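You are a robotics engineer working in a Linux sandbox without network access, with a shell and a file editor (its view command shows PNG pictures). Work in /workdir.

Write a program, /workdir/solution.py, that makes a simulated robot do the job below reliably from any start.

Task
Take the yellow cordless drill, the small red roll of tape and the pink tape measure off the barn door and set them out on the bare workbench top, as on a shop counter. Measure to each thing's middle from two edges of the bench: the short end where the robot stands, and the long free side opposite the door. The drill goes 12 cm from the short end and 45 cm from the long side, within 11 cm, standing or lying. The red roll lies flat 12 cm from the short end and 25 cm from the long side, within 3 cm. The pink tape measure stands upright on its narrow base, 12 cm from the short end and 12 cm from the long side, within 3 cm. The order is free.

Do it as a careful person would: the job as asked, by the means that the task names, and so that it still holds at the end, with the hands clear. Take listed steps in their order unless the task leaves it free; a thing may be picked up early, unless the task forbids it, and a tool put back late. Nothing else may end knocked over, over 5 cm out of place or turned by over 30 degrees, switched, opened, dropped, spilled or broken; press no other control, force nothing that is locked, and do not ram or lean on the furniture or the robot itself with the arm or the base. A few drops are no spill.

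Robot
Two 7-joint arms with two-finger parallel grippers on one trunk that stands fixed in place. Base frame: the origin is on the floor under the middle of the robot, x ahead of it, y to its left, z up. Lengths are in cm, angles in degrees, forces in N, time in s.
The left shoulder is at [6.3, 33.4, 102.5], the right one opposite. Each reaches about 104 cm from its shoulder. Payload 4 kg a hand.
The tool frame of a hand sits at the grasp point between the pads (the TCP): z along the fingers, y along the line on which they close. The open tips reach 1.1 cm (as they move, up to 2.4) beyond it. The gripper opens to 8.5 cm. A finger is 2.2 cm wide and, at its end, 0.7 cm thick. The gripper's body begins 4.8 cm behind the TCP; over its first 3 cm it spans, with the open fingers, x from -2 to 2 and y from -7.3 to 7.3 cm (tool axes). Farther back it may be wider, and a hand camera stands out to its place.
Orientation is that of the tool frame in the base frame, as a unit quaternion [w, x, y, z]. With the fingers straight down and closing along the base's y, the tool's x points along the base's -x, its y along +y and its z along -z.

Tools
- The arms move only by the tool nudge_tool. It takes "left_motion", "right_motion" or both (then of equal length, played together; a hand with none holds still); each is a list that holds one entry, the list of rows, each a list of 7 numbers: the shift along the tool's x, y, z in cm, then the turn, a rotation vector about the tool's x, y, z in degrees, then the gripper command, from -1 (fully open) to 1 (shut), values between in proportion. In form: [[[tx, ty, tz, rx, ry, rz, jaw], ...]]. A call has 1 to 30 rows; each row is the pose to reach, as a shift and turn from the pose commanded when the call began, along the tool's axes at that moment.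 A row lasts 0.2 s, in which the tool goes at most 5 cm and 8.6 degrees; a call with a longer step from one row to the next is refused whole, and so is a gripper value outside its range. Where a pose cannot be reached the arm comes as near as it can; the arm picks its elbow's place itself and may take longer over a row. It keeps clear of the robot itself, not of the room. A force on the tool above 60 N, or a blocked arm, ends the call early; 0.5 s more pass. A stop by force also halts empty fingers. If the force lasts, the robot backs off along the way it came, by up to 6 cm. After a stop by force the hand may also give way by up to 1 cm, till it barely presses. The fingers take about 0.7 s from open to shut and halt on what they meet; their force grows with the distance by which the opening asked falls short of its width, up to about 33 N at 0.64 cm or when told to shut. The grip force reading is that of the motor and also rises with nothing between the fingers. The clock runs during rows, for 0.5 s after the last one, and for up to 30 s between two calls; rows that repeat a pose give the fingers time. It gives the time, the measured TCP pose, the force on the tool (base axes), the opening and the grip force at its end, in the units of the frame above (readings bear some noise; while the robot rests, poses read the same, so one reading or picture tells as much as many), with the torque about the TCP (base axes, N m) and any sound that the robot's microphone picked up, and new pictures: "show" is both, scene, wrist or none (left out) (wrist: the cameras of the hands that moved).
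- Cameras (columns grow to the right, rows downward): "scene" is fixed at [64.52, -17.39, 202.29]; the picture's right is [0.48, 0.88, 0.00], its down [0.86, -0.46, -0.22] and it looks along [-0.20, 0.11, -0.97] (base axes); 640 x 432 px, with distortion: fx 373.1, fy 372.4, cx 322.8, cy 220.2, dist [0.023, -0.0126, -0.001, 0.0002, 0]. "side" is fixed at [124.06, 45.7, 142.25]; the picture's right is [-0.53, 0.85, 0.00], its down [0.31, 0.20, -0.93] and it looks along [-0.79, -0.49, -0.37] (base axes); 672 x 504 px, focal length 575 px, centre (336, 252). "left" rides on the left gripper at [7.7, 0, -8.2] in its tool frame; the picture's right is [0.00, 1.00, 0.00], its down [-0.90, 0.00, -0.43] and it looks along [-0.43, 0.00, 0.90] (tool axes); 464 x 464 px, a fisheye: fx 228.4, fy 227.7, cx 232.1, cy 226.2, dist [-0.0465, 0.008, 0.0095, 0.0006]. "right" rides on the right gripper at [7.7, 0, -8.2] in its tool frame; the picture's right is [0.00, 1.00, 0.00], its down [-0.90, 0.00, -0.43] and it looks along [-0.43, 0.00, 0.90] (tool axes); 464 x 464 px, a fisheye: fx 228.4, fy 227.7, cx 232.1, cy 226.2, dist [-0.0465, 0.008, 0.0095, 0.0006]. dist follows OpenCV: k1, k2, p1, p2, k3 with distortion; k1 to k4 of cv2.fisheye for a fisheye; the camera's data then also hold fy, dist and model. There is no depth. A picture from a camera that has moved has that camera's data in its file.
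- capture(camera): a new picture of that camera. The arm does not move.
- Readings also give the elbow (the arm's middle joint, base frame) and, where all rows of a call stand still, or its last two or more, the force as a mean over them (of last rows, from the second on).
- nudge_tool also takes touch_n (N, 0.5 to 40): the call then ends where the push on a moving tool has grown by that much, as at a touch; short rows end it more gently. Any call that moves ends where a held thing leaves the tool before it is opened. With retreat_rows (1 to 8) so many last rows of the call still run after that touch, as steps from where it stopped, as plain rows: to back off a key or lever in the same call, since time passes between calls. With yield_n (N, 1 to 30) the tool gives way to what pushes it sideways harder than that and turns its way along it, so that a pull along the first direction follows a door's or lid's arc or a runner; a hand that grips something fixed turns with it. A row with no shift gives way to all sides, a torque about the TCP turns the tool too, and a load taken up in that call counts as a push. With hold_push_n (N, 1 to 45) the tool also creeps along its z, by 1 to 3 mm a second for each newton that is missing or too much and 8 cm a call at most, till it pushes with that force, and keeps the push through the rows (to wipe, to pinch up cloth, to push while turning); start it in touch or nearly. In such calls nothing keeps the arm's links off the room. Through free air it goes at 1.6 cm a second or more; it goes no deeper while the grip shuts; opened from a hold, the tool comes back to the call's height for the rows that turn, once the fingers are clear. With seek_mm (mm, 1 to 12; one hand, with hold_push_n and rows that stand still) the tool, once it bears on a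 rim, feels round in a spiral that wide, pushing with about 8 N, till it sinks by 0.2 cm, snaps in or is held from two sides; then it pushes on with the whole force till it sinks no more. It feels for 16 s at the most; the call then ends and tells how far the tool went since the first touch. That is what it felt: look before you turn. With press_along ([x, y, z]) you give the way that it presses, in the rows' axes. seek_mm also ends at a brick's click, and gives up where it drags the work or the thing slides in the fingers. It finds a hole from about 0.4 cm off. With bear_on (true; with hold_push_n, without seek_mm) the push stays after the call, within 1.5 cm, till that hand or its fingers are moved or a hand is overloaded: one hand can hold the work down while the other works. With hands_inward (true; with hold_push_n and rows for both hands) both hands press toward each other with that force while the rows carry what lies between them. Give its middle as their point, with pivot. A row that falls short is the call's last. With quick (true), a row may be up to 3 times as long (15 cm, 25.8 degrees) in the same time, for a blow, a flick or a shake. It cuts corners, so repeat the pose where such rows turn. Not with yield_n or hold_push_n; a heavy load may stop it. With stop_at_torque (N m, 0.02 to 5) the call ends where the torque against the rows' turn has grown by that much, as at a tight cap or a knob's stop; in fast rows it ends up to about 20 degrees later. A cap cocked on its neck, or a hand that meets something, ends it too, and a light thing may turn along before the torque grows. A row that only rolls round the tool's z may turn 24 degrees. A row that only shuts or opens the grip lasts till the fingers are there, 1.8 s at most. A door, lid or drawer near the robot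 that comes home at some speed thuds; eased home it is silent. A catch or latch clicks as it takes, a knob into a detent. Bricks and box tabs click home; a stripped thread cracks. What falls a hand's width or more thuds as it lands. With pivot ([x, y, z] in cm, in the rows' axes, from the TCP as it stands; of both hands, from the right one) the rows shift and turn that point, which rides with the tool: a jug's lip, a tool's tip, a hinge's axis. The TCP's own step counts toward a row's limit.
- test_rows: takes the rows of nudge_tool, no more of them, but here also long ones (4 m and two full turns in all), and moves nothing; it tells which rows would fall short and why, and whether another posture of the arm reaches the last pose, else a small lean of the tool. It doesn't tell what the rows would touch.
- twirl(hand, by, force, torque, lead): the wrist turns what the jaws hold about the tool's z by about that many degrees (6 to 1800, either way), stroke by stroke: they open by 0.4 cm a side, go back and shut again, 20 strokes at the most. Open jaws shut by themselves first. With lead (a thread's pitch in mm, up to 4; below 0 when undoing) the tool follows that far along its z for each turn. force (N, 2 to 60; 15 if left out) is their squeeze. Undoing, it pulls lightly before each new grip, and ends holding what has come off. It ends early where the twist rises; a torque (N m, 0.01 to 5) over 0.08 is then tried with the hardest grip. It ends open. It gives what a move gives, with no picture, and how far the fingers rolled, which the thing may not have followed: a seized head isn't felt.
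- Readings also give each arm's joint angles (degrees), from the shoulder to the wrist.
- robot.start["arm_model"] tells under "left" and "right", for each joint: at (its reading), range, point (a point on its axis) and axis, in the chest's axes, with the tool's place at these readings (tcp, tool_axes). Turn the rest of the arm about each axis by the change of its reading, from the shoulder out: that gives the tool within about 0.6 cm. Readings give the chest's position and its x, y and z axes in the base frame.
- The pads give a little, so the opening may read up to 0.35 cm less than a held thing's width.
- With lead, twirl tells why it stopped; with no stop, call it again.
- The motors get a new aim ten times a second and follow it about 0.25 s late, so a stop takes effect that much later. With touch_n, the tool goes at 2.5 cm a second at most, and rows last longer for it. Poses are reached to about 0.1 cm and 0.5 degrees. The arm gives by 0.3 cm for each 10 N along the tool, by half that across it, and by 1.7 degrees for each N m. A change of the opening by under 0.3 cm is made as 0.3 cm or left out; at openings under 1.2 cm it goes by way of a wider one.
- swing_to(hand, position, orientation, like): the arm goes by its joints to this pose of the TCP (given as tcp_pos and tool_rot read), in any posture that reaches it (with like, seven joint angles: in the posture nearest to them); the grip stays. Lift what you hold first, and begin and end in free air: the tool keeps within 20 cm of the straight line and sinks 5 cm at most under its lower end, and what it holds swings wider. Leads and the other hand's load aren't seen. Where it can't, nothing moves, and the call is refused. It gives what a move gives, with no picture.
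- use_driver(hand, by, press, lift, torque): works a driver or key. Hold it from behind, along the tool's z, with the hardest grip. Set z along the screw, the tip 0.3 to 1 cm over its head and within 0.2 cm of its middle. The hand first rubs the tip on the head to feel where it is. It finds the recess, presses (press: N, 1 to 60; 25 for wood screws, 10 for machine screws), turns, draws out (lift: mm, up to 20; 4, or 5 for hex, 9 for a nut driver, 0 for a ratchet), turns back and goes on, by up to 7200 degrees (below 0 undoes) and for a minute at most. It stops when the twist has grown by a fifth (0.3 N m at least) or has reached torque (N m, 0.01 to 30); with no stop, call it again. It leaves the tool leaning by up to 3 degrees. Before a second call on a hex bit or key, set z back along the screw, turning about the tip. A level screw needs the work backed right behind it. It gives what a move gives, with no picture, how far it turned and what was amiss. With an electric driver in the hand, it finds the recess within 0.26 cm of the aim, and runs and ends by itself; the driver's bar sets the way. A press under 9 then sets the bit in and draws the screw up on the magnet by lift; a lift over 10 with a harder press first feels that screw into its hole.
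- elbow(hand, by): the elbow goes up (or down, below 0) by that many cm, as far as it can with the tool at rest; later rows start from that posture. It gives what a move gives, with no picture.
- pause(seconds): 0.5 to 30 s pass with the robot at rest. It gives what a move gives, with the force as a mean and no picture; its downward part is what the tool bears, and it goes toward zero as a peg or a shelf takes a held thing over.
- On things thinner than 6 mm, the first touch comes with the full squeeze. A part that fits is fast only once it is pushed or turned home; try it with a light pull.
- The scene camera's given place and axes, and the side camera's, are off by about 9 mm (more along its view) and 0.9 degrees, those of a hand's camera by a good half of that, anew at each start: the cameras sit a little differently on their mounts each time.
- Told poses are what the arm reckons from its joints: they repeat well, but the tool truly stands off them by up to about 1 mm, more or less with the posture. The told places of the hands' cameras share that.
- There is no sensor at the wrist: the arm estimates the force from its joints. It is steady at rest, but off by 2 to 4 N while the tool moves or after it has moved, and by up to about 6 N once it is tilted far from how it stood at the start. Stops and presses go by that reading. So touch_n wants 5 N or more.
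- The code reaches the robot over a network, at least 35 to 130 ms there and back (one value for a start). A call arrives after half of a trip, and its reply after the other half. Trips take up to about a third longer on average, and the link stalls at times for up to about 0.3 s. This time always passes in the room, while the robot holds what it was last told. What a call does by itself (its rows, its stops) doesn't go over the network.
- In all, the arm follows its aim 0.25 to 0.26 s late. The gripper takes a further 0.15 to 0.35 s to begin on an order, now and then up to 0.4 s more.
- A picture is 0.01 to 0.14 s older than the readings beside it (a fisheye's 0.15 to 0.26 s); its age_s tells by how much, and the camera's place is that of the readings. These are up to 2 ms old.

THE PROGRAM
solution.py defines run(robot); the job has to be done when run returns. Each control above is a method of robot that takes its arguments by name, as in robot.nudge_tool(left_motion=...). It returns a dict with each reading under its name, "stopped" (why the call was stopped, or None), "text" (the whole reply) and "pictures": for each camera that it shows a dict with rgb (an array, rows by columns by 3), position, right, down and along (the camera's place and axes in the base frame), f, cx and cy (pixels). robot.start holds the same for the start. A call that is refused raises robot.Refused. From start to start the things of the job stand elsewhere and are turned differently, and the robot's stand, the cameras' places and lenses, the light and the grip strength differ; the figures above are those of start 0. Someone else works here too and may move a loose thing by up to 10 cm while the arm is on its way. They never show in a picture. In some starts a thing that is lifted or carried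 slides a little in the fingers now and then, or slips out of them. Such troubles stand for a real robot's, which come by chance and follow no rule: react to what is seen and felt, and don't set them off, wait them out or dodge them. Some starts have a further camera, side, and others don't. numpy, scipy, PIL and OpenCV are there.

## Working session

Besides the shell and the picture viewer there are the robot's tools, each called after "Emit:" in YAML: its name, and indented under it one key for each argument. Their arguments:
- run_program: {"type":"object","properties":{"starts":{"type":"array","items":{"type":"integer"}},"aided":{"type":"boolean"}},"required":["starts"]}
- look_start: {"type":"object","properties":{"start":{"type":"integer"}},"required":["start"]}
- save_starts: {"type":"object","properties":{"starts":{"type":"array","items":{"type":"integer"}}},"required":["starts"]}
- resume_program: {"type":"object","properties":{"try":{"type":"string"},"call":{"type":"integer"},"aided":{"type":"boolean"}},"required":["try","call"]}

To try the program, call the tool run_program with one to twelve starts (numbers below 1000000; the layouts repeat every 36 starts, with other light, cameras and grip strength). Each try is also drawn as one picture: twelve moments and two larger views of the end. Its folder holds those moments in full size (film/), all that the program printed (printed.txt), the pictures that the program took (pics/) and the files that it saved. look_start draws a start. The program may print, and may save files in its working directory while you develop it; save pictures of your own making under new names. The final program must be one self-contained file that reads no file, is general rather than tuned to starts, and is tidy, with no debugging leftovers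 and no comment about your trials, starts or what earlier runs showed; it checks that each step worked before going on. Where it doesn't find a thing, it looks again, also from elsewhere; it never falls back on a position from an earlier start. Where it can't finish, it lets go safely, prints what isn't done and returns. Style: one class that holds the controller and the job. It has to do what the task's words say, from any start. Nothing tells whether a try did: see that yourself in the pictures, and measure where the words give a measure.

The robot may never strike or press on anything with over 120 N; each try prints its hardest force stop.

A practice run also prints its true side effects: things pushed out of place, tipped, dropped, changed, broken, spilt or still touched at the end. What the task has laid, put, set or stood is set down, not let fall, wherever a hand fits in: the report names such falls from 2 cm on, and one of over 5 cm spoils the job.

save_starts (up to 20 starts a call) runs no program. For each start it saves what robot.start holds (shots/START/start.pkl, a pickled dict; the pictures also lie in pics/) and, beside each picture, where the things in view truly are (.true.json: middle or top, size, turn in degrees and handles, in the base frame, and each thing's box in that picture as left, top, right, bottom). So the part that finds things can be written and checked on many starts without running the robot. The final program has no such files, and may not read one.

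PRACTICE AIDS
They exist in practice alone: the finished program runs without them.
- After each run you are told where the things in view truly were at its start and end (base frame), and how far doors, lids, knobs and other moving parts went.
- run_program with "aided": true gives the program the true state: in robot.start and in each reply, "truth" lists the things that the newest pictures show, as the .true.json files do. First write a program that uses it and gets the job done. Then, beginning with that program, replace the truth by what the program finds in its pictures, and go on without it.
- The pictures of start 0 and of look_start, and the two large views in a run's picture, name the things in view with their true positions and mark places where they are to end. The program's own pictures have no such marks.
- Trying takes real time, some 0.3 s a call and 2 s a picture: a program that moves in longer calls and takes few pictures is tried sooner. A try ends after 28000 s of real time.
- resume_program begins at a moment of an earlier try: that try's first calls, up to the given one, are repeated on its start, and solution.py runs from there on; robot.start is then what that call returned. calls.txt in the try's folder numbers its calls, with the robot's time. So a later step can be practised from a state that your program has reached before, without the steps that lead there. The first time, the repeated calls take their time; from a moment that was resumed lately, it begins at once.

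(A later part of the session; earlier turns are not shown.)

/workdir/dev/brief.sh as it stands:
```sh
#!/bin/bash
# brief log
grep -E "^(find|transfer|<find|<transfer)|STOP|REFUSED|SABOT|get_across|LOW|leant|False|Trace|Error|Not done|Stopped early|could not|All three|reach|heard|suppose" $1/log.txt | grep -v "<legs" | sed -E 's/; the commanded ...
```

Emit:
run_program:
  starts: [14,50,58,93]
  aided: true

```text
start 14: the program ran to its end; ended at 392 s after 222 calls; force stops 0; side effects: none; picture: runs/012_start14/film.png
truly, at the start (base frame, cm): cordless drill middle [34.8, -44.1, 105.4], turned 112.0 degrees; workbench top top [144.0, 0.6, 86.0], turned 90.0 degrees; insulating tape middle [73.4, -40.6, 91.3], turned 24.0 degrees; tape measure middle [82.9, -39.2, 93.9], turned 90.0 degrees; drill gear slider middle [34.4, -44.2, 116.2], slid to 0.0 (shut 0.0, open 1.2); drill clutch collar middle [41.5, -41.4, 112.6], turned to 0.0 degrees (shut 0.0, open 240.0); drill chuck middle [45.1, -40.0, 112.6], turned to -0.0 degrees (shut 0.0, open 360.0); chuck sleeve middle [45.2, -39.9, 112.6], turned to 0.0 degrees (shut 0.0, open 180.0); drill direction switch middle [35.0, -43.5, 108.9], slid to 0.5 (shut -0.5, open 0.5); drill trigger middle [36.4, -43.5, 106.7], slid to -0.0 (shut 0.0, open 0.9); 35 mm Forstner bit middle [49.2, -38.3, 112.6], turned 112.0 degrees; black battery pack release key middle [39.8, -42.1, 95.3], turned to -0.0 degrees (shut 0.0, open 9.0); black battery pack middle [35.5, -43.8, 93.0], turned 112.0 degrees; hex bolt middle [76.2, 1.8, 88.8], turned 107.0 degrees; hex nut middle [76.8, -3.8, 86.4], turned 90.0 degrees
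truly, at the end (base frame, cm): cordless drill middle [60.0, -15.4, 101.0], turned 108.0 degrees; workbench top top [144.0, 0.6, 86.0], turned 90.0 degrees; insulating tape middle [60.6, 4.7, 86.9], turned 66.0 degrees; tape measure middle [60.7, 17.6, 89.5], turned 133.0 degrees; drill gear slider middle [59.7, -15.5, 111.8], slid to 0.0 (shut 0.0, open 1.2); drill direction switch middle [60.3, -14.8, 104.5], slid to 0.5 (shut -0.5, open 0.5); drill clutch collar middle [66.9, -13.2, 108.2], turned to 0.0 degrees (shut 0.0, open 240.0); drill trigger middle [61.7, -14.9, 102.3], slid to -0.0 (shut 0.0, open 0.9); drill chuck middle [70.6, -12.1, 108.2], turned to -0.0 degrees (shut 0.0, open 360.0); chuck sleeve middle [70.7, -12.0, 108.2], turned to 0.0 degrees (shut 0.0, open 180.0); 35 mm Forstner bit middle [74.8, -10.7, 108.2], turned 108.0 degrees; black battery pack release key middle [65.2, -13.8, 90.9], turned to -0.0 degrees (shut 0.0, open 9.0); black battery pack middle [60.8, -15.2, 88.6], turned 108.0 degrees
truly, parts that move: drill gear slider slides from 0 (shut) to 12 (open) mm: 0 at the start, 0 to 0 on the way, 0 at the end; drill clutch collar turns from 0 (shut) to 240 (open) degrees: 0 at the start, 0 to 0 on the way, 0 at the end; drill chuck turns from 0 (shut) to 360 (open) degrees: -0 at the start, -0 to -0 on the way, -0 at the end; chuck sleeve turns from 0 (shut) to 180 (open) degrees: 0 at the start, 0 to 0 on the way, 0 at the end; drill direction switch slides from -5 (shut) to 5 (open) mm: 5 at the start, 5 to 5 on the way, 5 at the end; drill trigger slides from 0 (shut) to 9 (open) mm: -0 at the start, -0 to -0 on the way, -0 at the end; black battery pack release key turns from 0 (shut) to 9 (open) degrees: -0 at the start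, -0 to -0 on the way, -0 at the end
missing [] t 391.8

start 50: the program ran to its end; ended at 410 s after 243 calls; force stops 0; side effects: none; picture: runs/012_start50/film.png
truly, at the start (base frame, cm): cordless drill middle [34.8, -44.1, 105.4], turned 112.0 degrees; insulating tape middle [73.4, -40.6, 91.3], turned 24.0 degrees; tape measure middle [82.9, -39.2, 93.9], turned 90.0 degrees; drill clutch collar middle [41.5, -41.4, 112.6], turned to 0.0 degrees (shut 0.0, open 240.0); drill gear slider middle [34.4, -44.2, 116.2], slid to 0.0 (shut 0.0, open 1.2); drill chuck middle [45.1, -40.0, 112.6], turned to -0.0 degrees (shut 0.0, open 360.0); chuck sleeve middle [45.2, -39.9, 112.6], turned to 0.0 degrees (shut 0.0, open 180.0); drill direction switch middle [35.0, -43.5, 108.9], slid to 0.5 (shut -0.5, open 0.5); 35 mm Forstner bit middle [49.2, -38.3, 112.6], turned 112.0 degrees; drill trigger middle [36.4, -43.5, 106.7], slid to -0.0 (shut 0.0, open 0.9); black battery pack release key middle [39.8, -42.1, 95.3], turned to -0.0 degrees (shut 0.0, open 9.0); black battery pack middle [35.5, -43.8, 93.0], turned 112.0 degrees
truly, at the end (base frame, cm): cordless drill middle [59.7, -15.6, 101.0], turned 108.0 degrees; workbench top top [144.0, 0.6, 86.0], turned 90.0 degrees; insulating tape middle [60.8, 4.8, 86.9], turned 80.0 degrees; tape measure middle [60.8, 17.6, 89.5], turned 133.0 degrees; drill gear slider middle [59.4, -15.7, 111.8], slid to 0.0 (shut 0.0, open 1.2); drill direction switch middle [60.0, -15.0, 104.5], slid to 0.5 (shut -0.5, open 0.5); drill clutch collar middle [66.6, -13.4, 108.2], turned to 0.0 degrees (shut 0.0, open 240.0); drill trigger middle [61.4, -15.1, 102.3], slid to -0.0 (shut 0.0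, open 0.9); drill chuck middle [70.3, -12.2, 108.2], turned to 0.0 degrees (shut 0.0, open 360.0); chuck sleeve middle [70.4, -12.1, 108.2], turned to 0.0 degrees (shut 0.0, open 180.0); 35 mm Forstner bit middle [74.5, -10.8, 108.2], turned 108.0 degrees; black battery pack release key middle [64.9, -13.9, 90.9], turned to -0.0 degrees (shut 0.0, open 9.0); black battery pack middle [60.5, -15.3, 88.6], turned 108.0 degrees
truly, parts that move: drill clutch collar turns from 0 (shut) to 240 (open) degrees: 0 at the start, 0 to 0 on the way, 0 at the end; drill gear slider slides from 0 (shut) to 12 (open) mm: 0 at the start, 0 to 0 on the way, 0 at the end; drill chuck turns from 0 (shut) to 360 (open) degrees: -0 at the start, -0 to -0 on the way, 0 at the end; chuck sleeve turns from 0 (shut) to 180 (open) degrees: 0 at the start, 0 to 0 on the way, 0 at the end; drill direction switch slides from -5 (shut) to 5 (open) mm: 5 at the start, 5 to 5 on the way, 5 at the end; drill trigger slides from 0 (shut) to 9 (open) mm: -0 at the start, -0 to -0 on the way, -0 at the end; black battery pack release key turns from 0 (shut) to 9 (open) degrees: -0 at the start, -0 to -0 on the way, -0 at the end
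missing [] t 410.0

start 58: the program ran to its end; ended at 358 s after 204 calls; force stops 0; side effects: none; picture: runs/012_start58/film.png
truly, at the start (base frame, cm): cordless drill middle [34.8, -29.1, 105.4], turned 112.0 degrees; insulating tape middle [62.4, -21.5, 91.3], turned -93.0 degrees; tape measure middle [95.9, -22.4, 93.9], turned 90.0 degrees; drill gear slider middle [34.4, -29.2, 116.2], slid to 0.0 (shut 0.0, open 1.2); drill clutch collar middle [41.5, -26.4, 112.6], turned to 0.0 degrees (shut 0.0, open 240.0); drill chuck middle [45.0, -25.0, 112.6], turned to -0.0 degrees (shut 0.0, open 360.0); drill direction switch middle [35.0, -28.5, 108.9], slid to 0.5 (shut -0.5, open 0.5); chuck sleeve middle [45.2, -24.9, 112.6], turned to 0.0 degrees (shut 0.0, open 180.0); drill trigger middle [36.4, -28.5, 106.7], slid to -0.0 (shut 0.0, open 0.9); 35 mm Forstner bit middle [49.2, -23.3, 112.6], turned 112.0 degrees; black battery pack release key middle [39.8, -27.1, 95.3], turned to -0.0 degrees (shut 0.0, open 9.0); black battery pack middle [35.5, -28.8, 93.0], turned 112.0 degrees
truly, at the end (base frame, cm): cordless drill middle [60.4, -0.2, 101.0], turned 121.0 degrees; workbench top top [144.0, 15.6, 86.0], turned 90.0 degrees; insulating tape middle [60.8, 19.8, 86.9], turned -61.0 degrees; tape measure middle [60.8, 32.8, 89.5], turned 140.0 degrees; drill gear slider middle [60.1, -0.4, 111.8], slid to 0.0 (shut 0.0, open 1.2); drill direction switch middle [60.5, 0.4, 104.5], slid to 0.5 (shut -0.5, open 0.5); drill clutch collar middle [66.7, 3.5, 108.2], turned to 0.0 degrees (shut 0.0, open 240.0); drill trigger middle [61.9, 0.6, 102.3], slid to -0.0 (shut 0.0, open 0.9); drill chuck middle [69.9, 5.4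, 108.2], turned to 0.0 degrees (shut 0.0, open 360.0); chuck sleeve middle [70.1, 5.5, 108.2], turned to 0.0 degrees (shut 0.0, open 180.0); 35 mm Forstner bit middle [73.8, 7.7, 108.2], turned 121.0 degrees; black battery pack release key middle [65.0, 2.5, 90.9], turned to -0.0 degrees (shut 0.0, open 9.0); black battery pack middle [61.1, 0.2, 88.6], turned 121.0 degrees
truly, parts that move: drill gear slider slides from 0 (shut) to 12 (open) mm: 0 at the start, 0 to 0 on the way, 0 at the end; drill clutch collar turns from 0 (shut) to 240 (open) degrees: 0 at the start, 0 to 0 on the way, 0 at the end; drill chuck turns from 0 (shut) to 360 (open) degrees: -0 at the start, -0 to -0 on the way, 0 at the end; drill direction switch slides from -5 (shut) to 5 (open) mm: 5 at the start, 5 to 5 on the way, 5 at the end; chuck sleeve turns from 0 (shut) to 180 (open) degrees: 0 at the start, 0 to 0 on the way, 0 at the end; drill trigger slides from 0 (shut) to 9 (open) mm: -0 at the start, -0 to -0 on the way, -0 at the end; black battery pack release key turns from 0 (shut) to 9 (open) degrees: -0 at the start, -0 to -0 on the way, -0 at the end; hanger wheel turns from 0 (shut) to 360 (open) degrees: 0 at the start, 0 to 0 on the way, 0 at the end
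missing [] t 358.3

start 93: the program ran to its end; ended at 434 s after 255 calls; force stops 0; side effects: none; picture: runs/012_start93/film.png
truly, at the start (base frame, cm): cordless drill middle [39.8, -34.1, 105.4], turned 112.0 degrees; insulating tape middle [74.6, -29.5, 91.3], turned 119.0 degrees; tape measure middle [93.1, -27.8, 93.9], turned 90.0 degrees; drill gear slider middle [39.4, -34.2, 116.2], slid to 0.0 (shut 0.0, open 1.2); drill clutch collar middle [46.5, -31.4, 112.6], turned to 0.0 degrees (shut 0.0, open 240.0); drill direction switch middle [40.0, -33.5, 108.9], slid to 0.5 (shut -0.5, open 0.5); drill chuck middle [50.0, -29.9, 112.6], turned to -0.0 degrees (shut 0.0, open 360.0); chuck sleeve middle [50.2, -29.9, 112.6], turned to 0.0 degrees (shut 0.0, open 180.0); drill trigger middle [41.4, -33.5, 106.7], slid to -0.0 (shut 0.0, open 0.9); 35 mm Forstner bit middle [54.2, -28.3, 112.6], turned 112.0 degrees; black battery pack release key middle [44.8, -32.1, 95.3], turned to -0.0 degrees (shut 0.0, open 9.0); black battery pack middle [40.5, -33.8, 93.0], turned 112.0 degrees
truly, at the end (base frame, cm): cordless drill middle [64.1, -5.9, 101.0], turned 115.0 degrees; workbench top top [149.0, 10.6, 86.0], turned 90.0 degrees; insulating tape middle [65.8, 14.9, 86.9], turned 145.0 degrees; tape measure middle [65.8, 27.8, 89.5], turned 136.0 degrees; drill gear slider middle [63.7, -6.0, 111.8], slid to 0.0 (shut 0.0, open 1.2); drill direction switch middle [64.3, -5.3, 104.5], slid to 0.5 (shut -0.5, open 0.5); drill clutch collar middle [70.6, -2.8, 108.2], turned to 0.0 degrees (shut 0.0, open 240.0); drill trigger middle [65.6, -5.2, 102.3], slid to -0.0 (shut 0.0, open 0.9); drill chuck middle [74.1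, -1.2, 108.2], turned to -0.0 degrees (shut 0.0, open 360.0); chuck sleeve middle [74.2, -1.1, 108.2], turned to 0.0 degrees (shut 0.0, open 180.0); 35 mm Forstner bit middle [78.1, 0.7, 108.2], turned 115.0 degrees; black battery pack release key middle [68.9, -3.6, 90.9], turned to -0.0 degrees (shut 0.0, open 9.0); black battery pack middle [64.8, -5.5, 88.6], turned 115.0 degrees
truly, parts that move: drill gear slider slides from 0 (shut) to 12 (open) mm: 0 at the start, 0 to 0 on the way, 0 at the end; drill clutch collar turns from 0 (shut) to 240 (open) degrees: 0 at the start, 0 to 0 on the way, 0 at the end; drill direction switch slides from -5 (shut) to 5 (open) mm: 5 at the start, 5 to 5 on the way, 5 at the end; drill chuck turns from 0 (shut) to 360 (open) degrees: -0 at the start, -0 to -0 on the way, -0 at the end; chuck sleeve turns from 0 (shut) to 180 (open) degrees: 0 at the start, 0 to 0 on the way, 0 at the end; drill trigger slides from 0 (shut) to 9 (open) mm: -0 at the start, -0 to -0 on the way, -0 at the end; black battery pack release key turns from 0 (shut) to 9 (open) degrees: -0 at the start, -0 to -0 on the way, -0 at the end; hanger wheel turns from 0 (shut) to 360 (open) degrees: 0 at the start, 0 to 0 on the way, 0 at the end
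missing [] t 434.2
```

```bash
cd /workdir && for r in runs/012_* runs/011_start{18,19,20,38,42,48}; do echo "== $r"; dev/brief.sh $r 210 | grep -vE "^(find|<find|<transfer)|<survey|STOP row . the force on the tool changed|All three| <carry| <approach" ; done; grep -h "<choose tape" runs/012_start{58,93}/log.txt | cut -c1-220;  grep -A34 "^transfer tape" runs/012_start93/log.txt | tail -36 | cut -c1-200
```

```text
== runs/012_start14
<suppose roll of tape pic8 0.0s: None 
<suppose tape measure pic8 0.0s: None 
<suppose drill pic9 0.0s: None 
transfer drill (-12, 97)
transfer roll of tape (12, 25)
transfer tape measure (12, 12)
transfer drill (12, 45)
transfer tape measure (12, 12)
== runs/012_start50
<suppose roll of tape pic8 0.0s: None 
<suppose tape measure pic8 0.0s: None 
<suppose drill pic9 0.0s: None 
transfer drill (-12, 97)
transfer roll of tape (12, 25)
   #89 nudge t=166.1 uvz=[12.87 50.14 89.48] F=[1.3, 1.5, -1.0] w=1.68 q=[8, 32, -6, 98, 6, 31, -4] STOP row 10 the held thing left the tool; the commanded pose is now the measured one 
  get_across roll of tape 6.2
  <get_across roll of tape 6.2 pic26 0.0s: None 
transfer roll of tape (12, 25)
  <overlap roll of tape pic32 0.0s: 0.03 LOW uvz=[13.62 53.18 86.95] yaw=-132.4 up=1.00 err=[3.78 5.19 0.05] dyaw=169.6 ttilt=0
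transfer roll of tape (12, 25)
transfer tape measure (12, 12)
  REFUSED swing_to it found no way there; nothing moved
transfer tape measure (12, 12)
transfer drill (12, 45)
== runs/012_start58
<suppose roll of tape pic8 0.0s: None 
<suppose tape measure pic8 0.0s: None 
<suppose drill pic9 0.0s: None 
transfer drill (-12, 97)
transfer roll of tape (12, 25)
transfer tape measure (12, 12)
SABOTAGE {'cost': np.float64(92.62207822299955), 'place': (np.float64(56.07172786323398), 67), 'yaw': np.float64(0.544719931350528), 'tilt': 65, 'point': array([ 96.05, -22.26,  94.3 ]), 'width': np.float64(7.6
transfer tape measure (12, 12)
transfer drill (12, 45)
== runs/012_start93
<suppose roll of tape pic8 0.0s: None 
<suppose tape measure pic8 0.0s: None 
<suppose drill pic9 0.0s: None 
transfer drill (-12, 97)
transfer roll of tape (12, 25)
  <overlap roll of tape pic23 0.0s: 0.00 LOW uvz=[20.92 69.35 91.35] yaw=-134.8 up=1.00 err=[ 7.56 -6.38  0.05] dyaw=110.2 ttilt=0
transfer roll of tape (12, 25)
transfer tape measure (12, 12)
SABOTAGE {'cost': np.float64(91.44976985321446), 'place': (np.float64(50.91166887243745), 67), 'yaw': np.float64(4.670903918224667e-05), 'tilt': 65, 'point': array([ 93.09, -27.85,  94.3 ]), 'width': np.float64
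  <held_edges tape measure pic42 0.0s: -0.00 LOW uvz=[50.92 67.07 95.15] yaw=93.8 up=1.00 err=[-0.19 -2.05  1.24] dyaw=-2.2 ttilt=0
transfer tape measure (12, 12)
  <held_edges tape measure pic55 0.0s: 0.46 LOW uvz=[19.34 17.96 90.7 ] yaw=129.4 up=1.00 err=[0.1  0.08 0.2 ] dyaw=-0.6 ttilt=3
transfer tape measure (12, 12)
transfer drill (12, 45)
 <confirm drill 1.5 pic70 0.0s: False uvz=[ 11.93  45.05 108.22] yaw=25.1 up=1.00 err=[ 1.51 -0.1   0.02] dyaw=0.1 ttilt=90
== runs/011_start18
<suppose roll of tape pic8 0.0s: None 
<suppose tape measure pic8 0.0s: None 
<suppose drill pic9 0.0s: None 
transfer drill (-12, 97)
 <suppose tape measure pic22 0.0s: None 
<suppose tape measure pic25 0.0s: None 
transfer roll of tape (12, 25)
  <likeness roll of tape pic36 0.0s: 0.17 LOW uvz=[11.92 24.93 88.12] yaw=-9.8 up=1.00 err=[0.57 0.87 1.12] dyaw=-10.8 ttilt=0
transfer tape measure (12, 12)
transfer drill (12, 45)
   #168 nudge t=271.2 uvz=[ -9.23  93.16 115.59] F=[-1.3, -0.2, -0.1] w=6.85 q=[-33, -4, -2, 94, -1, 70, 2] STOP row 14 the force on the tool changed by as much as was asked
transfer drill (12, 45)
transfer drill (12, 45)
== runs/011_start19
<suppose roll of tape pic8 0.0s: None 
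<suppose tape measure pic8 0.0s: None 
<suppose drill pic9 0.0s: None 
transfer drill (-12, 97)
transfer roll of tape (12, 25)
transfer tape measure (12, 12)
transfer tape measure (12, 12)
  <likeness tape measure pic48 0.0s: 0.41 LOW uvz=[19.44 18.01 90.84] yaw=128.5 up=1.00 err=[-0.06 -0.14  0.24] dyaw=-0.5 ttilt=2
transfer tape measure (12, 12)
  <likeness tape measure pic58 0.0s: 0.01 LOW uvz=[11.93 11.99 91.  ] yaw=135.6 up=1.00 err=[0.02 0.62 1.5 ] dyaw=2.6 ttilt=0
transfer drill (12, 45)
   #195 nudge t=309.7 uvz=[ -9.27  91.45 115.7 ] F=[-3.1, -0.7, 0.4] w=6.33 q=[-27, -3, 0, 94, 0, 63, 1] STOP row 18 the force on the tool changed by as much as was asked
transfer drill (12, 45)
== runs/011_start20
<suppose roll of tape pic8 0.0s: None 
<suppose tape measure pic8 0.0s: None 
<suppose drill pic9 0.0s: None 
transfer drill (-12, 97)
transfer roll of tape (12, 25)
  <overlap roll of tape pic25 0.0s: 0.03 LOW uvz=[21.31 63.5  91.35] yaw=-93.0 up=1.00 err=[-5.26 -2.83  0.05] dyaw=-34.0 ttilt=0
transfer roll of tape (12, 25)
transfer tape measure (12, 12)
transfer drill (12, 45)
== runs/011_start38
<suppose roll of tape pic8 0.0s: None 
<suppose tape measure pic8 0.0s: None 
<suppose drill pic9 0.0s: None 
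transfer drill (-12, 97)
   #50 nudge t=100.4 uvz=[ -9.26  84.54 113.99] F=[-0.3, 1.1, -17.9] w=6.79 q=[-27, 5, 9, 87, -9, 72, 28] STOP row 13 the force on the tool changed by as much as was asked
transfer drill (-12, 97)
transfer roll of tape (12, 25)
transfer tape measure (12, 12)
  <likeness tape measure pic45 0.0s: -0.02 LOW uvz=[15.37 64.11 95.31] yaw=91.0 up=1.00 err=[0.03 0.82 1.41] dyaw=-3.0 ttilt=0
transfer tape measure (12, 12)
  <likeness tape measure pic57 0.0s: 0.54 LOW uvz=[19.42 17.93 90.63] yaw=124.8 up=1.00 err=[-0.01 -0.35 -0.07] dyaw=-0.2 ttilt=0
transfer tape measure (12, 12)
transfer drill (12, 45)
== runs/011_start42
<suppose roll of tape pic8 0.0s: None 
<suppose tape measure pic8 0.0s: None 
<suppose drill pic9 0.0s: None 
transfer drill (-12, 97)
transfer roll of tape (12, 25)
transfer tape measure (12, 12)
  <likeness tape measure pic41 0.0s: 0.02 LOW uvz=[15.68 36.29 90.79] yaw=126.1 up=1.00 err=[-0.09 -1.13  1.29] dyaw=-4.9 ttilt=0
transfer tape measure (12, 12)
transfer drill (12, 45)
== runs/011_start48
<suppose roll of tape pic8 0.0s: None 
<suppose tape measure pic8 0.0s: None 
<suppose drill pic9 0.0s: None 
transfer drill (-12, 97)
transfer roll of tape (12, 25)
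  <overlap roll of tape pic25 0.0s: 0.03 LOW uvz=[ 3.68 62.77 91.35] yaw=-93.9 up=1.00 err=[-6.19 -0.39 -0.05] dyaw=-172.9 ttilt=0
transfer roll of tape (12, 25)
transfer tape measure (12, 12)
transfer drill (12, 45)
 <choose tape measure (12, 12) pic30 0.3s: {'cost': 92.6, 'place': [56.1, 67.0], 'yaw': 0.5, 'tilt': 65, 'point': [96.1, -22.3, 94.3], 'width': 7.6, 'pitch': 0.0, 'twist': 0} 
 <choose tape measure (12, 12) pic38 0.1s: {'cost': 90.9, 'place': [12, 12], 'yaw': 5.7, 'tilt': 65, 'point': [104.5, -22.2, 94.3], 'width': 7.6, 'pitch': 0.6, 'twist': 0} 
 <choose tape measure (12, 12) pic36 0.1s: {'cost': 91.4, 'place': [50.9, 67.0], 'yaw': 0.0, 'tilt': 65, 'point': [93.1, -27.8, 94.3], 'width': 7.6, 'pitch': 0.0, 'twist': 0} 
 <choose tape measure (12, 12) pic45 0.2s: {'cost': 80.8, 'place': [12, 12], 'yaw': 5.6, 'tilt': 60, 'point': [102.4, -27.4, 94.3], 'width': 7.6, 'pitch': 0.0, 'twist': 0} 
 <choose tape measure (12, 12) pic58 0.1s: {'cost': 40.2, 'place': [12, 12], 'yaw': 39.8, 'tilt': 40, 'point': [73.1, 21.8, 89.9], 'width': 7.6, 'pitch': 0.0, 'twist': 0} 
--
transfer tape measure (12, 12)
 <choose tape measure (12, 12) pic58 0.1s: {'cost': 40.2, 'place': [12, 12], 'yaw': 39.8, 'tilt': 40, 'point': [73.1, 21.8, 89.9], 'width': 7.6, 'pitch': 0.0, 'twist': 0} 
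 approach tape measure
   #176 swing t=295.4 uvz=[ 12.51  23.71 100.62] F=[-0.3, 0.8, -3.7] w=8.5 q=[39, 41, 0, 66, 0, 32, 1]  
   misfit 0.071 whole 1.00
  <confirm tape measure 1.2 pic59 0.0s: True uvz=[19.4  17.99 89.5 ] yaw=129.6 up=1.00 err=[0.1  0.13 0.  ] dyaw=-0.4 ttilt=0
   #179 nudge t=299.9 uvz=[15.96 20.85 95.3 ] F=[-1.8, 0.5, -3.5] w=8.5 q=[39, 50, 0, 59, -1, 30, 1]  
   misfit 0.090 whole 1.00
  <confirm tape measure 1.2 pic60 0.1s: True uvz=[19.4  18.01 89.5 ] yaw=129.6 up=1.00 err=[0.09 0.14 0.  ] dyaw=-0.4 ttilt=0
   #182 nudge t=304.6 uvz=[19.41 18.02 89.8 ] F=[-0.5, 0.6, -4.2] w=8.5 q=[39, 61, 0, 47, -1, 33, 1]  
  <overlap tape measure pic61 0.0s: 0.94 uvz=[19.4  18.01 89.5 ] yaw=129.6 up=1.00 err=[0.09 0.14 0.  ] dyaw=-0.4 ttilt=0
 <approach tape measure pic61 0.2s: True 
 carry tape measure
   #185 nudge t=307.7 uvz=[19.42 18.03 89.84] F=[-0.7, 0.9, -4.8] w=7.57 q=[39, 61, 0, 47, -1, 33, 1]  
  <held_edges tape measure pic62 0.0s: 1.00 uvz=[19.4  18.01 89.5 ] yaw=129.6 up=1.00 err=[0.02 0.06 0.  ] dyaw=-0.4 ttilt=0
  <legs tape measure pic62 0.0s: [(12, False, [12.0, 12.0, 90.9])] 
   #187 nudge t=309.0 uvz=[19.38 18.05 90.85] F=[0.1, 0.3, -8.7] w=7.57 q=[39, 60, 0, 46, -1, 34, 1]  
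  <held_edges tape measure pic63 0.0s: 0.99 uvz=[19.37 18.02 90.55] yaw=129.6 up=1.00 err=[ 0.03  0.09 -0.05] dyaw=-0.4 ttilt=0
   #190 nudge t=313.5 uvz=[12.08 11.97 91.09] F=[3.0, -0.8, -9.2] w=7.57 q=[45, 58, -1, 51, 0, 31, 0]  
  <held_edges tape measure pic64 0.0s: 0.99 uvz=[12.05 11.95 90.75] yaw=136.2 up=1.00 err=[0.03 0.1  0.05] dyaw=0.2 ttilt=0
 <carry tape measure pic64 0.2s: True uvz=[12.05 11.95 90.75] yaw=136.2 up=1.00 err=[0.03 0.1  0.05] dyaw=0.2 ttilt=0
 let_go tape measure 4.2
   #192 nudge t=315.4 uvz=[12.07 12.01 89.85] F=[0.0, -0.5, -2.0] w=7.57 q=[45, 58, -1, 52, 0, 30, 0]  
   #193 nudge t=318.4 uvz=[12.06 11.99 89.74] F=[1.1, 0.2, -4.7] w=8.5 q=[45, 58, -1, 52, 0, 30, 0]  
   #194 nudge t=321.3 uvz=[  5.75  18.56 100.15] F=[0.5, 0.3, -2.6] w=8.5 q=[44, 40, -1, 71, 1, 30, 0]  
 <let_go tape measure 4.2 pic64 0.0s: None 
  misfit 0.103 whole 1.00
 <confirm tape measure 1.5 pic65 0.1s: True uvz=[11.97 11.92 89.52] yaw=135.7 up=1.00 err=[0.12 0.14 0.02] dyaw=-0.3 ttilt=0
<transfer tape measure (12, 12) pic66 0.6s: None uvz=[11.97 11.92 89.52] yaw=135.7 up=1.00 err=[0.12 0.14 0.02] dyaw=-0.3 ttilt=0
transfer drill (12, 45)
 <choose drill (12, 45) pic66 0.0s: {'cost': 8.7, 'place': [12, 45], 'yaw': -32.0, 'tilt': 24, 'point': [42.5, -58.0, 113.0], 'width': 6.8, 'pitch': 0.0, 'twist': 0} 
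 approach drill
   #198 swing t=326.7 uvz=[ -5.86  30.37 126.08] F=[-1.8, 2.1, -4.6] w=8.5 q=[45, 26, -2, 37, 1, 92, 0]  
   #199 swing t=331.0 uvz=[-15.79  94.68 125.81] F=[-2.7, 2.5, -2.9] w=8.5 q=[-34, -6, 2, 78, -1, 84, 4]  
   misfit 0.072 whole 1.00
```

```bash
cd /workdir && grep -n -B22 -A12 "^transfer tape" runs/012_start14/log.txt | tail -36 | cut -c1-190; echo; grep -A26 -m1 "^transfer tape" runs/012_start50/log.txt | cut -c1-230;  echo; grep -A16 -m1 "^transfer tape" runs/011_start19/log.txt | cut -c1-230
```

```text
--
166-   #155 nudge t=295.0 uvz=[  9.02  45.85 121.2 ] F=[0.2, 1.3, -0.2] w=8.52 q=[2, 22, -28, 54, 13, 88, -7]  
167- <let_go drill -0.6 pic45 0.0s: None 
168-  misfit 0.049 whole 1.00
169- <confirm drill 1.5 pic46 0.0s: True uvz=[ 11.28  45.2  108.22] yaw=16.7 up=1.00 err=[-0.07 -0.11  0.02] dyaw=-1.3 ttilt=90
170-<transfer drill (12, 45) pic47 0.5s: None uvz=[ 11.28  45.2  108.22] yaw=16.7 up=1.00 err=[-0.07 -0.11  0.02] dyaw=-1.3 ttilt=90
171-find drill
172-  #159 swing t=298.7 uvz=[  6.89  49.35 123.06] F=[-0.6, 2.1, -2.3] w=8.52 q=[7, 16, -1, 58, -12, 88, 7]  
173-  #162 swing t=302.1 uvz=[  5.25  44.4  123.04] F=[1.0, 1.2, -1.2] w=8.52 q=[27, 15, -2, 59, 13, 88, -8]  
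174- <recognise drill pic49 0.1s: 0.067 marks 0 views 2 
175-<find drill pic49 0.2s: True uvz=[ 11.35  45.21 108.2 ] yaw=17.8 up=1.00 err=[-0.01 -0.14  0.  ] dyaw=-0.2 ttilt=90
176-find roll of tape
177-  #165 swing t=306.6 uvz=[ 11.44  33.97 118.8 ] F=[-1.4, 1.1, -0.4] w=8.52 q=[12, 34, -1, 42, -32, 93, 13]  
178-  #168 swing t=310.3 uvz=[ 10.78  34.33 126.06] F=[-1.5, 3.0, 0.0] w=8.52 q=[29, 29, 4, 33, -2, 94, 1]  
179-  #169 swing t=311.7 uvz=[  2.73  22.92 125.98] F=[-0.3, 1.1, 0.8] w=8.52 q=[41, 28, 0, 33, 0, 94, 1]  
180-  #170 swing t=314.5 uvz=[  3.41  22.33 100.19] F=[-0.7, 1.2, 0.3] w=8.52 q=[57, 36, 0, 74, 36, 64, -31]  
181- <recognise roll of tape pic51 0.2s: 0.084 marks 0 views 2 
182-<find roll of tape pic51 0.3s: True uvz=[11.88 25.07 86.95] yaw=-4.8 up=1.00 err=[-0.02 -0.1   0.05] dyaw=-70.8 ttilt=0
183-find tape measure
184-  #173 swing t=320.3 uvz=[ 12.71  20.79 102.75] F=[-0.7, 0.1, -0.7] w=8.52 q=[23, 47, -2, 48, -32, 76, 20]  
185-  #176 swing t=325.7 uvz=[  3.03  10.52 102.8 ] F=[-0.7, -0.1, 0.1] w=8.52 q=[63, 46, 2, 49, 32, 75, -19]  
186- <recognise tape measure pic53 0.4s: 0.175 marks 0 views 2 
187-<find tape measure pic53 0.5s: True uvz=[ 6.83 14.76 89.5 ] yaw=134.4 up=1.00 err=[0.13 0.13 0.  ] dyaw=1.4 ttilt=0
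188:transfer tape measure (12, 12)
189- <choose tape measure (12, 12) pic53 0.1s: {'cost': 0.0, 'place': [12, 12], 'yaw': 44.4, 'tilt': 20, 'point': [55.5, 14.9, 89.9], 'width': 7.6, 'pitch': 0.0, 'twist': 0} 
190- approach tape measure
191-   #179 swing t=330.3 uvz=[  3.44  18.12 103.05] F=[-0.4, 1.9, -0.2] w=8.52 q=[43, 33, -1, 68, 0, 59, 0]  
192-   misfit 0.096 whole 1.00
193-  <confirm tape measure 1.2 pic54 0.0s: True uvz=[ 6.91 14.77 89.5 ] yaw=133.9 up=1.00 err=[0.07 0.08 0.  ] dyaw=0.9 ttilt=0
194-   #182 nudge t=335.0 uvz=[ 5.23 16.45 96.48] F=[-1.2, 1.6, 2.8] w=8.52 q=[43, 38, -1, 70, 1, 52, 0]  
195-   misfit 0.103 whole 1.00
196-  <confirm tape measure 1.2 pic55 0.0s: True uvz=[ 6.92 14.74 89.5 ] yaw=133.9 up=1.00 err=[0.09 0.05 0.  ] dyaw=0.9 ttilt=0
197-   #185 nudge t=339.8 uvz=[ 6.9  14.7  89.83] F=[-0.9, 2.1, 1.6] w=8.52 q=[44, 45, -1, 69, 1, 46, -1]  
198-  <overlap tape measure pic56 0.0s: 0.98 uvz=[ 6.92 14.74 89.5 ] yaw=133.9 up=1.00 err=[0.09 0.05 0.  ] dyaw=0.9 ttilt=0
199- <approach tape measure pic56 0.1s: True 
200- carry tape measure

transfer tape measure (12, 12)
 <choose tape measure (12, 12) pic43 0.1s: {'cost': 2.0, 'place': [12, 12], 'yaw': 0.2, 'tilt': 20, 'point': [82.9, -39.2, 94.3], 'width': 7.6, 'pitch': 0.0, 'twist': 0} 
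 approach tape measure
   #139 swing t=241.1 uvz=[ 29.51  68.83 107.45] F=[1.9, -0.3, 0.3] w=8.52 q=[-6, 47, 1, 33, -3, 80, 7]  
   misfit 0.031 whole 1.00
  <confirm tape measure 1.2 pic44 0.0s: True uvz=[34.32 68.84 93.9 ] yaw=90.3 up=1.00 err=[-0.08  0.04  0.  ] dyaw=0.3 ttilt=0
   #142 nudge t=245.7 uvz=[ 31.99  68.85 100.87] F=[-0.3, 0.8, 1.7] w=8.52 q=[-5, 51, 2, 37, -3, 72, 7]  
   misfit 0.042 whole 1.00
  <confirm tape measure 1.2 pic45 0.0s: True uvz=[34.35 68.83 93.9 ] yaw=90.3 up=1.00 err=[-0.07  0.01  0.  ] dyaw=0.3 ttilt=0
   #145 nudge t=250.3 uvz=[34.32 68.81 94.27] F=[0.3, 1.5, -0.8] w=8.52 q=[-5, 57, 1, 36, -4, 67, 7]  
  <overlap tape measure pic46 0.0s: 0.98 uvz=[34.35 68.83 93.9 ] yaw=90.3 up=1.00 err=[-0.07  0.01  0.  ] dyaw=0.3 ttilt=0
 <approach tape measure pic46 0.1s: True 
 carry tape measure
   #148 nudge t=253.6 uvz=[34.34 68.88 94.28] F=[-0.2, 2.1, -1.2] w=7.56 q=[-5, 57, 1, 36, -4, 67, 7]  
  <held_edges tape measure pic47 0.0s: 1.00 uvz=[34.35 68.83 93.9 ] yaw=90.3 up=1.00 err=[0.03 0.01 0.  ] dyaw=0.3 ttilt=0
  <legs tape measure pic47 0.1s: [(22, False, [15.4, 64.0, 95.4]), (16, True, [12.5, 49.9, 91.0]), (15, False, [15.0, 36.5, 91.0]), (20, True, [20.5, 19.0, 91.0]), (14, False, [12.0, 12.0, 91.0])] 
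   #150 nudge t=254.9 uvz=[34.28 68.83 95.34] F=[0.1, 0.3, -3.2] w=7.56 q=[-5, 57, 2, 35, -4, 69, 7]  
  <held_edges tape measure pic48 0.1s: 1.00 uvz=[34.31 68.77 94.95] yaw=90.3 up=1.00 err=[ 0.09  0.05 -0.05] dyaw=0.3 ttilt=0
   #153 nudge t=259.5 uvz=[15.37 64.26 95.59] F=[3.1, -2.0, 2.2] w=7.24 q=[-3, 28, 0, 91, -2, 42, 6]  
 <carry tape measure pic48 0.2s: False uvz=[15.38 64.21 95.21] yaw=92.2 up=1.00 err=[-0.15  1.97  1.32] dyaw=2.2 ttilt=0
 let_go tape measure 0.9
   #154 nudge t=261.0 uvz=[15.27 64.19 95.6 ] F=[1.3, -1.1, 1.1] w=7.24 q=[-3, 28, 0, 91, -2, 42, 6] STOP stopped in row 5 (right hand): the force on the tool changed by as much as was asked; the commanded pose now lies on the row
   #155 nudge t=262.4 uvz=[15.3  64.15 95.59] F=[1.8, -0.7, 1.3] w=8.48 q=[-3, 28, -1, 91, -2, 42, 7]  
   #156 nudge t=265.0 uvz=[ 10.56  64.36 108.75] F=[2.5, -2.1, -1.2] w=8.48 q=[-4, 16, 0, 84, -2, 60, 6]  
 <let_go tape measure 0.9 pic48 0.0s: None 
<transfer tape measure (12, 12) pic49 0.5s: None uvz=[15.38 64.21 93.92] yaw=92.2 up=1.00 err=[-0.25  1.98  0.03] dyaw=1.2 ttilt=0
find tape measure

transfer tape measure (12, 12)
 <choose tape measure (12, 12) pic31 0.0s: {'cost': 41.2, 'place': [12, 12], 'yaw': 0.0, 'tilt': 40, 'point': [91.5, -29.0, 94.3], 'width': 7.6, 'pitch': 0.0, 'twist': 0} 
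 approach tape measure
   #99 swing t=171.6 uvz=[ 28.76  68.81 105.05] F=[-0.9, 4.3, 0.7] w=8.53 q=[4, 38, 0, 64, 3, 38, -6]  
   misfit 0.046 whole 1.00
  <confirm tape measure 1.2 pic32 0.0s: True uvz=[37.67 68.72 93.9 ] yaw=90.4 up=1.00 err=[ 0.01 -0.11  0.  ] dyaw=0.4 ttilt=0
   #102 nudge t=176.0 uvz=[33.12 68.73 99.57] F=[0.8, 2.2, 2.0] w=8.53 q=[4, 47, 1, 58, 3, 35, -6]  
   misfit 0.031 whole 1.00
  <confirm tape measure 1.2 pic33 0.0s: True uvz=[37.65 68.79 93.9 ] yaw=90.4 up=1.00 err=[-0.07 -0.08  0.  ] dyaw=0.4 ttilt=0
   #105 nudge t=180.5 uvz=[37.6  68.79 94.21] F=[0.7, 1.5, 1.1] w=8.53 q=[3, 57, 0, 47, 3, 37, -4]  
  <overlap tape measure pic34 0.0s: 0.97 uvz=[37.65 68.79 93.9 ] yaw=90.4 up=1.00 err=[-0.07 -0.08  0.  ] dyaw=0.4 ttilt=0
 <approach tape measure pic34 0.1s: True 
 carry tape measure
   #108 nudge t=183.6 uvz=[37.61 68.74 94.29] F=[1.0, 1.7, -0.4] w=7.55 q=[3, 57, 0, 47, 3, 37, -4]  
  <legs tape measure pic35 0.0s: [(25, False, [15.5, 64.1, 95.4]), (17, True, [12.4, 49.0, 91.0]), (13, False, [13.9, 37.5, 91.0]), (22, True, [19.3, 17.9, 91.0]), (12, False, [11.9, 12.0, 91.0])] 
   #110 nudge t=185.4 uvz=[37.63 68.78 95.42] F=[0.2, 1.1, -2.4] w=7.55 q=[3, 56, 0, 46, 3, 38, -4]  
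  <likeness tape measure pic36 0.0s: 0.98 uvz=[37.67 68.83 95.03] yaw=90.4 up=1.00 err=[-0.11 -0.1   0.03] dyaw=0.4 ttilt=0
```

```bash
cd /workdir && grep -A200 -m1 "^transfer drill (12" runs/011_start18/log.txt | grep -vE "misfit|swing|<confirm|<approach" | cut -c1-215 | head -75
```

```text
transfer drill (12, 45)
 <choose drill (12, 45) pic53 0.0s: {'cost': 4.8, 'place': [12, 45], 'yaw': -35.8, 'tilt': 18, 'point': [37.5, -57.7, 113.0], 'width': 6.8, 'pitch': 0.0, 'twist': 0} 
 approach drill
   #159 nudge t=257.9 uvz=[-12.94  96.56 119.65] F=[1.3, 0.7, -1.6] w=8.49 q=[-37, -4, 2, 86, -1, 80, 4]  
   #162 nudge t=262.4 uvz=[-11.12  97.67 113.03] F=[-1.4, 0.4, -1.2] w=8.49 q=[-37, -1, 2, 95, 0, 69, 2]  
  <overlap drill pic56 0.0s: 0.82 uvz=[-12.18  97.   112.62] yaw=-36.8 up=1.00 err=[-0.05 -0.05  0.02] dyaw=0.2 ttilt=90
 carry drill
   #165 nudge t=265.3 uvz=[-11.15  97.72 113.04] F=[-1.4, 0.0, -1.4] w=6.79 q=[-37, -1, 2, 95, 0, 69, 2]  
  <legs drill pic56 0.0s: [(9, False, [-9.4, 90.3, 114.2]), (9, False, [-9.3, 82.1, 114.2]), (9, False, [-9.0, 73.9, 114.2]), (4, False, [-7.7, 71.4, 114.2]), (7, True, [-2.4, 69.4, 114.2]), (9, False, [5.2, 68.3, 1
   #166 nudge t=266.3 uvz=[-11.12  97.76 113.33] F=[-2.1, 0.8, -19.1] w=6.79 q=[-37, -1, 2, 94, -1, 70, 2]  
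   #168 nudge t=271.2 uvz=[ -9.23  93.16 115.59] F=[-1.3, -0.2, -0.1] w=6.85 q=[-33, -4, -2, 94, -1, 70, 2] STOP stopped in row 14 (right hand): the force on the tool changed by as much as was asked; the commanded p
 <carry drill pic56 0.0s: False uvz=[-10.33  92.57 115.12] yaw=-29.7 up=1.00 err=[0.79 0.18 2.49] dyaw=1.3 ttilt=90
 let_go drill 1.2
   #169 nudge t=272.7 uvz=[ -9.3   93.11 115.49] F=[-0.5, 0.1, -1.2] w=8.53 q=[-33, -4, -2, 94, -1, 70, 2]  
   #170 nudge t=275.3 uvz=[-13.42  90.68 128.67] F=[-0.5, 0.0, -3.8] w=8.53 q=[-32, -7, 0, 71, -1, 95, 2]  
 <let_go drill 1.2 pic56 0.0s: None 
<transfer drill (12, 45) pic56 0.2s: True uvz=[-10.33  92.57 112.79] yaw=-29.7 up=1.00 err=[0.69 0.18 0.17] dyaw=1.3 ttilt=90
find drill
 <recognise drill pic59 0.1s: 0.073 marks 0 views 2 
<find drill pic59 0.1s: True uvz=[-11.05  92.43 112.6 ] yaw=-30.0 up=1.00 err=[-0.01 -0.06 -0.  ] dyaw=1.0 ttilt=90
transfer drill (12, 45)
 <choose drill (12, 45) pic60 0.0s: {'cost': 4.4, 'place': [12, 45], 'yaw': -30.0, 'tilt': 18, 'point': [38.8, -53.0, 113.0], 'width': 6.8, 'pitch': 0.0, 'twist': 0} 
 approach drill
   #182 nudge t=287.8 uvz=[-11.89  91.89 119.6 ] F=[0.1, -0.3, -1.0] w=8.53 q=[-30, -6, 3, 88, -1, 80, 3]  
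   #185 nudge t=292.3 uvz=[ -9.93  93.03 113.01] F=[0.1, 1.7, -0.6] w=8.53 q=[-29, -3, 2, 97, 0, 69, 1]  
  <overlap drill pic63 0.0s: 0.82 uvz=[-11.04  92.39 112.6 ] yaw=-30.4 up=1.00 err=[-0.03 -0.03 -0.  ] dyaw=0.6 ttilt=90
 carry drill
   #188 nudge t=295.2 uvz=[ -9.93  93.02 113.  ] F=[0.0, 1.8, -0.7] w=6.79 q=[-29, -3, 2, 97, 0, 69, 1]  
  <legs drill pic63 0.0s: [(9, False, [-9.3, 85.0, 114.1]), (9, False, [-9.2, 76.8, 114.1]), (4, False, [-9.0, 73.8, 114.1]), (10, True, [-2.3, 69.4, 114.1]), (9, False, [5.4, 68.3, 114.1]), (5, False, [8.5, 66.2, 1
   #189 nudge t=296.2 uvz=[ -9.84  93.11 113.39] F=[0.3, 1.8, -18.3] w=6.79 q=[-29, -3, 2, 96, 0, 70, 1]  
   #191 nudge t=301.9 uvz=[ -9.24  85.05 115.29] F=[1.3, -3.5, -2.1] w=6.79 q=[-24, -8, -4, 97, 0, 72, 1]  
 <carry drill pic63 0.1s: False uvz=[-10.45  84.66 114.86] yaw=-18.8 up=1.00 err=[-1.14  0.22  2.19] dyaw=0.2 ttilt=90
 let_go drill 0.8
   #192 nudge t=304.3 uvz=[ -9.33  84.94 115.34] F=[-0.4, -0.4, -1.9] w=8.53 q=[-24, -8, -3, 97, 0, 72, 1]  
   #193 nudge t=306.8 uvz=[-13.54  83.48 128.  ] F=[0.3, 0.7, -1.5] w=8.53 q=[-23, -10, -2, 75, -1, 96, 2]  
 <let_go drill 0.8 pic63 0.0s: None 
<transfer drill (12, 45) pic63 0.2s: True uvz=[-10.45  84.66 112.76] yaw=-18.8 up=1.00 err=[-0.3   0.45  0.18] dyaw=1.2 ttilt=90
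find drill
 <recognise drill pic66 0.1s: 0.092 marks 0 views 2 
<find drill pic66 0.1s: True uvz=[-10.34  85.18 112.6 ] yaw=-19.2 up=1.00 err=[-0.03 -0.    0.  ] dyaw=0.8 ttilt=90
transfer drill (12, 45)
 <choose drill (12, 45) pic67 0.0s: {'cost': 4.3, 'place': [12, 45], 'yaw': -19.2, 'tilt': 18, 'point': [39.6, -45.5, 113.0], 'width': 6.8, 'pitch': 0.0, 'twist': 0} 
 approach drill
   #205 nudge t=319.6 uvz=[-11.12  84.85 119.67] F=[0.3, 1.3, 0.4] w=8.53 q=[-19, -9, 2, 90, -1, 82, 3]  
   #208 nudge t=324.1 uvz=[ -9.1   85.62 112.95] F=[-0.3, -0.4, 0.0] w=8.53 q=[-19, -7, 2, 100, 0, 68, 2]  
  <overlap drill pic70 0.0s: 0.83 uvz=[-10.34  85.16 112.6 ] yaw=-19.4 up=1.00 err=[-0.05  0.01  0.  ] dyaw=0.6 ttilt=90
 carry drill
   #211 nudge t=327.2 uvz=[ -9.11  85.61 112.99] F=[0.1, -0.3, -0.1] w=6.79 q=[-19, -7, 2, 100, 0, 68, 2]  
  <legs drill pic70 0.0s: [(9, False, [-9.2, 77.3, 114.1]), (5, False, [-8.8, 73.3, 114.1]), (9, True, [-2.6, 69.4, 114.1]), (9, False, [5.2, 68.4, 114.1]), (6, False, [9.0, 65.6, 114.1]), (19, True, [11.8, 48.0, 10
   #212 nudge t=328.2 uvz=[ -9.12  85.63 113.41] F=[1.1, 1.1, -17.7] w=6.79 q=[-19, -7, 2, 99, 0, 70, 2]  
   #214 nudge t=334.6 uvz=[ -9.12  77.26 114.69] F=[-0.3, 0.8, -19.3] w=6.79 q=[-13, -10, -4, 100, -2, 72, 3]  
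   #215 nudge t=337.1 uvz=[ -8.79  73.37 114.07] F=[0.5, 0.2, -17.8] w=6.79 q=[-10, -9, -7, 100, -2, 72, 4]  
   #216 nudge t=340.9 uvz=[ -2.65  69.46 114.18] F=[-2.0, -0.9, -19.4] w=6.79 q=[-7, -1, -11, 93, -1, 70, 2]  
   #217 nudge t=344.6 uvz=[  5.24  68.36 114.05] F=[0.3, -0.6, -17.5] w=6.79 q=[-4, 10, -12, 81, 2, 71, -1]  
   #218 nudge t=347.9 uvz=[  8.91  65.58 114.08] F=[-2.0, 0.0, -18.4] w=6.79 q=[-1, 16, -13, 74, 4, 73, -2]  
   #219 nudge t=355.2 uvz=[ 11.26  52.06 113.03] F=[1.6, 1.1, -18.2] w=6.79 q=[12, 25, -16, 63, 8, 76, -4]  
   #220 nudge t=358.9 uvz=[ 11.8   47.96 109.75] F=[-0.3, 0.1, -19.9] w=6.79 q=[14, 28, -19, 64, 11, 71, -6]  
   #221 nudge t=361.3 uvz=[ 13.15  44.41 109.66] F=[-0.7, -0.8, -18.8] w=6.79 q=[18, 32, -19, 58, 12, 73, -6]  
 <carry drill pic70 0.1s: True uvz=[ 11.98  45.01 109.27] yaw=27.8 up=1.00 err=[0.24 0.07 0.97] dyaw=-0.2 ttilt=92
 let_go drill -0.1
   #222 nudge t=362.8 uvz=[ 13.1   44.43 109.63] F=[-0.8, -1.1, -14.0] w=6.79 q=[18, 32, -19, 58, 12, 73, -6] STOP stopped in row 5 (right hand): the force on the tool changed by as much as was asked; the commanded 
   #223 nudge t=363.9 uvz=[ 13.1   44.43 109.63] F=[-2.3, -1.9, -8.2] w=6.79 q=[18, 32, -19, 58, 12, 73, -6]  
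   #224 nudge t=364.8 uvz=[ 13.05  44.46 109.61] F=[-2.5, -2.2, -5.8] w=6.79 q=[17, 32, -19, 59, 12, 72, -6]  
   #225 nudge t=365.6 uvz=[ 13.01  44.48 109.6 ] F=[-3.6, -2.2, -3.7] w=6.79 q=[17, 32, -19, 59, 12, 72, -6]  
   #226 nudge t=368.8 uvz=[ 12.97  44.52 109.13] F=[-1.3, 1.9, -0.7] w=8.53 q=[17, 32, -19, 60, 12, 71, -6]  
   #227 nudge t=371.3 uvz=[  9.18  46.45 121.71] F=[0.1, -1.3, -1.6] w=8.53 q=[19, 28, -19, 42, 11, 93, -4]  
 <let_go drill -0.1 pic70 0.0s: None 
<transfer drill (12, 45) pic71 0.3s: True uvz=[ 11.3   45.2  108.21] yaw=27.0 up=1.00 err=[-0.    0.22  0.01] dyaw=-1.0 ttilt=90
find drill
 <recognise drill pic74 0.1s: 0.071 marks 0 views 2 
<find drill pic74 0.1s: True uvz=[ 11.35  45.17 108.2 ] yaw=27.7 up=1.00 err=[ 0.05  0.21 -0.  ] dyaw=-0.3 ttilt=90
find roll of tape
 <recognise roll of tape pic76 0.2s: 0.078 marks 0 views 2 
<find roll of tape pic76 0.2s: True uvz=[11.14 25.57 86.95] yaw=135.6 up=1.00 err=[ 0.13 -0.04  0.05] dyaw=134.6 ttilt=0
find tape measure
```

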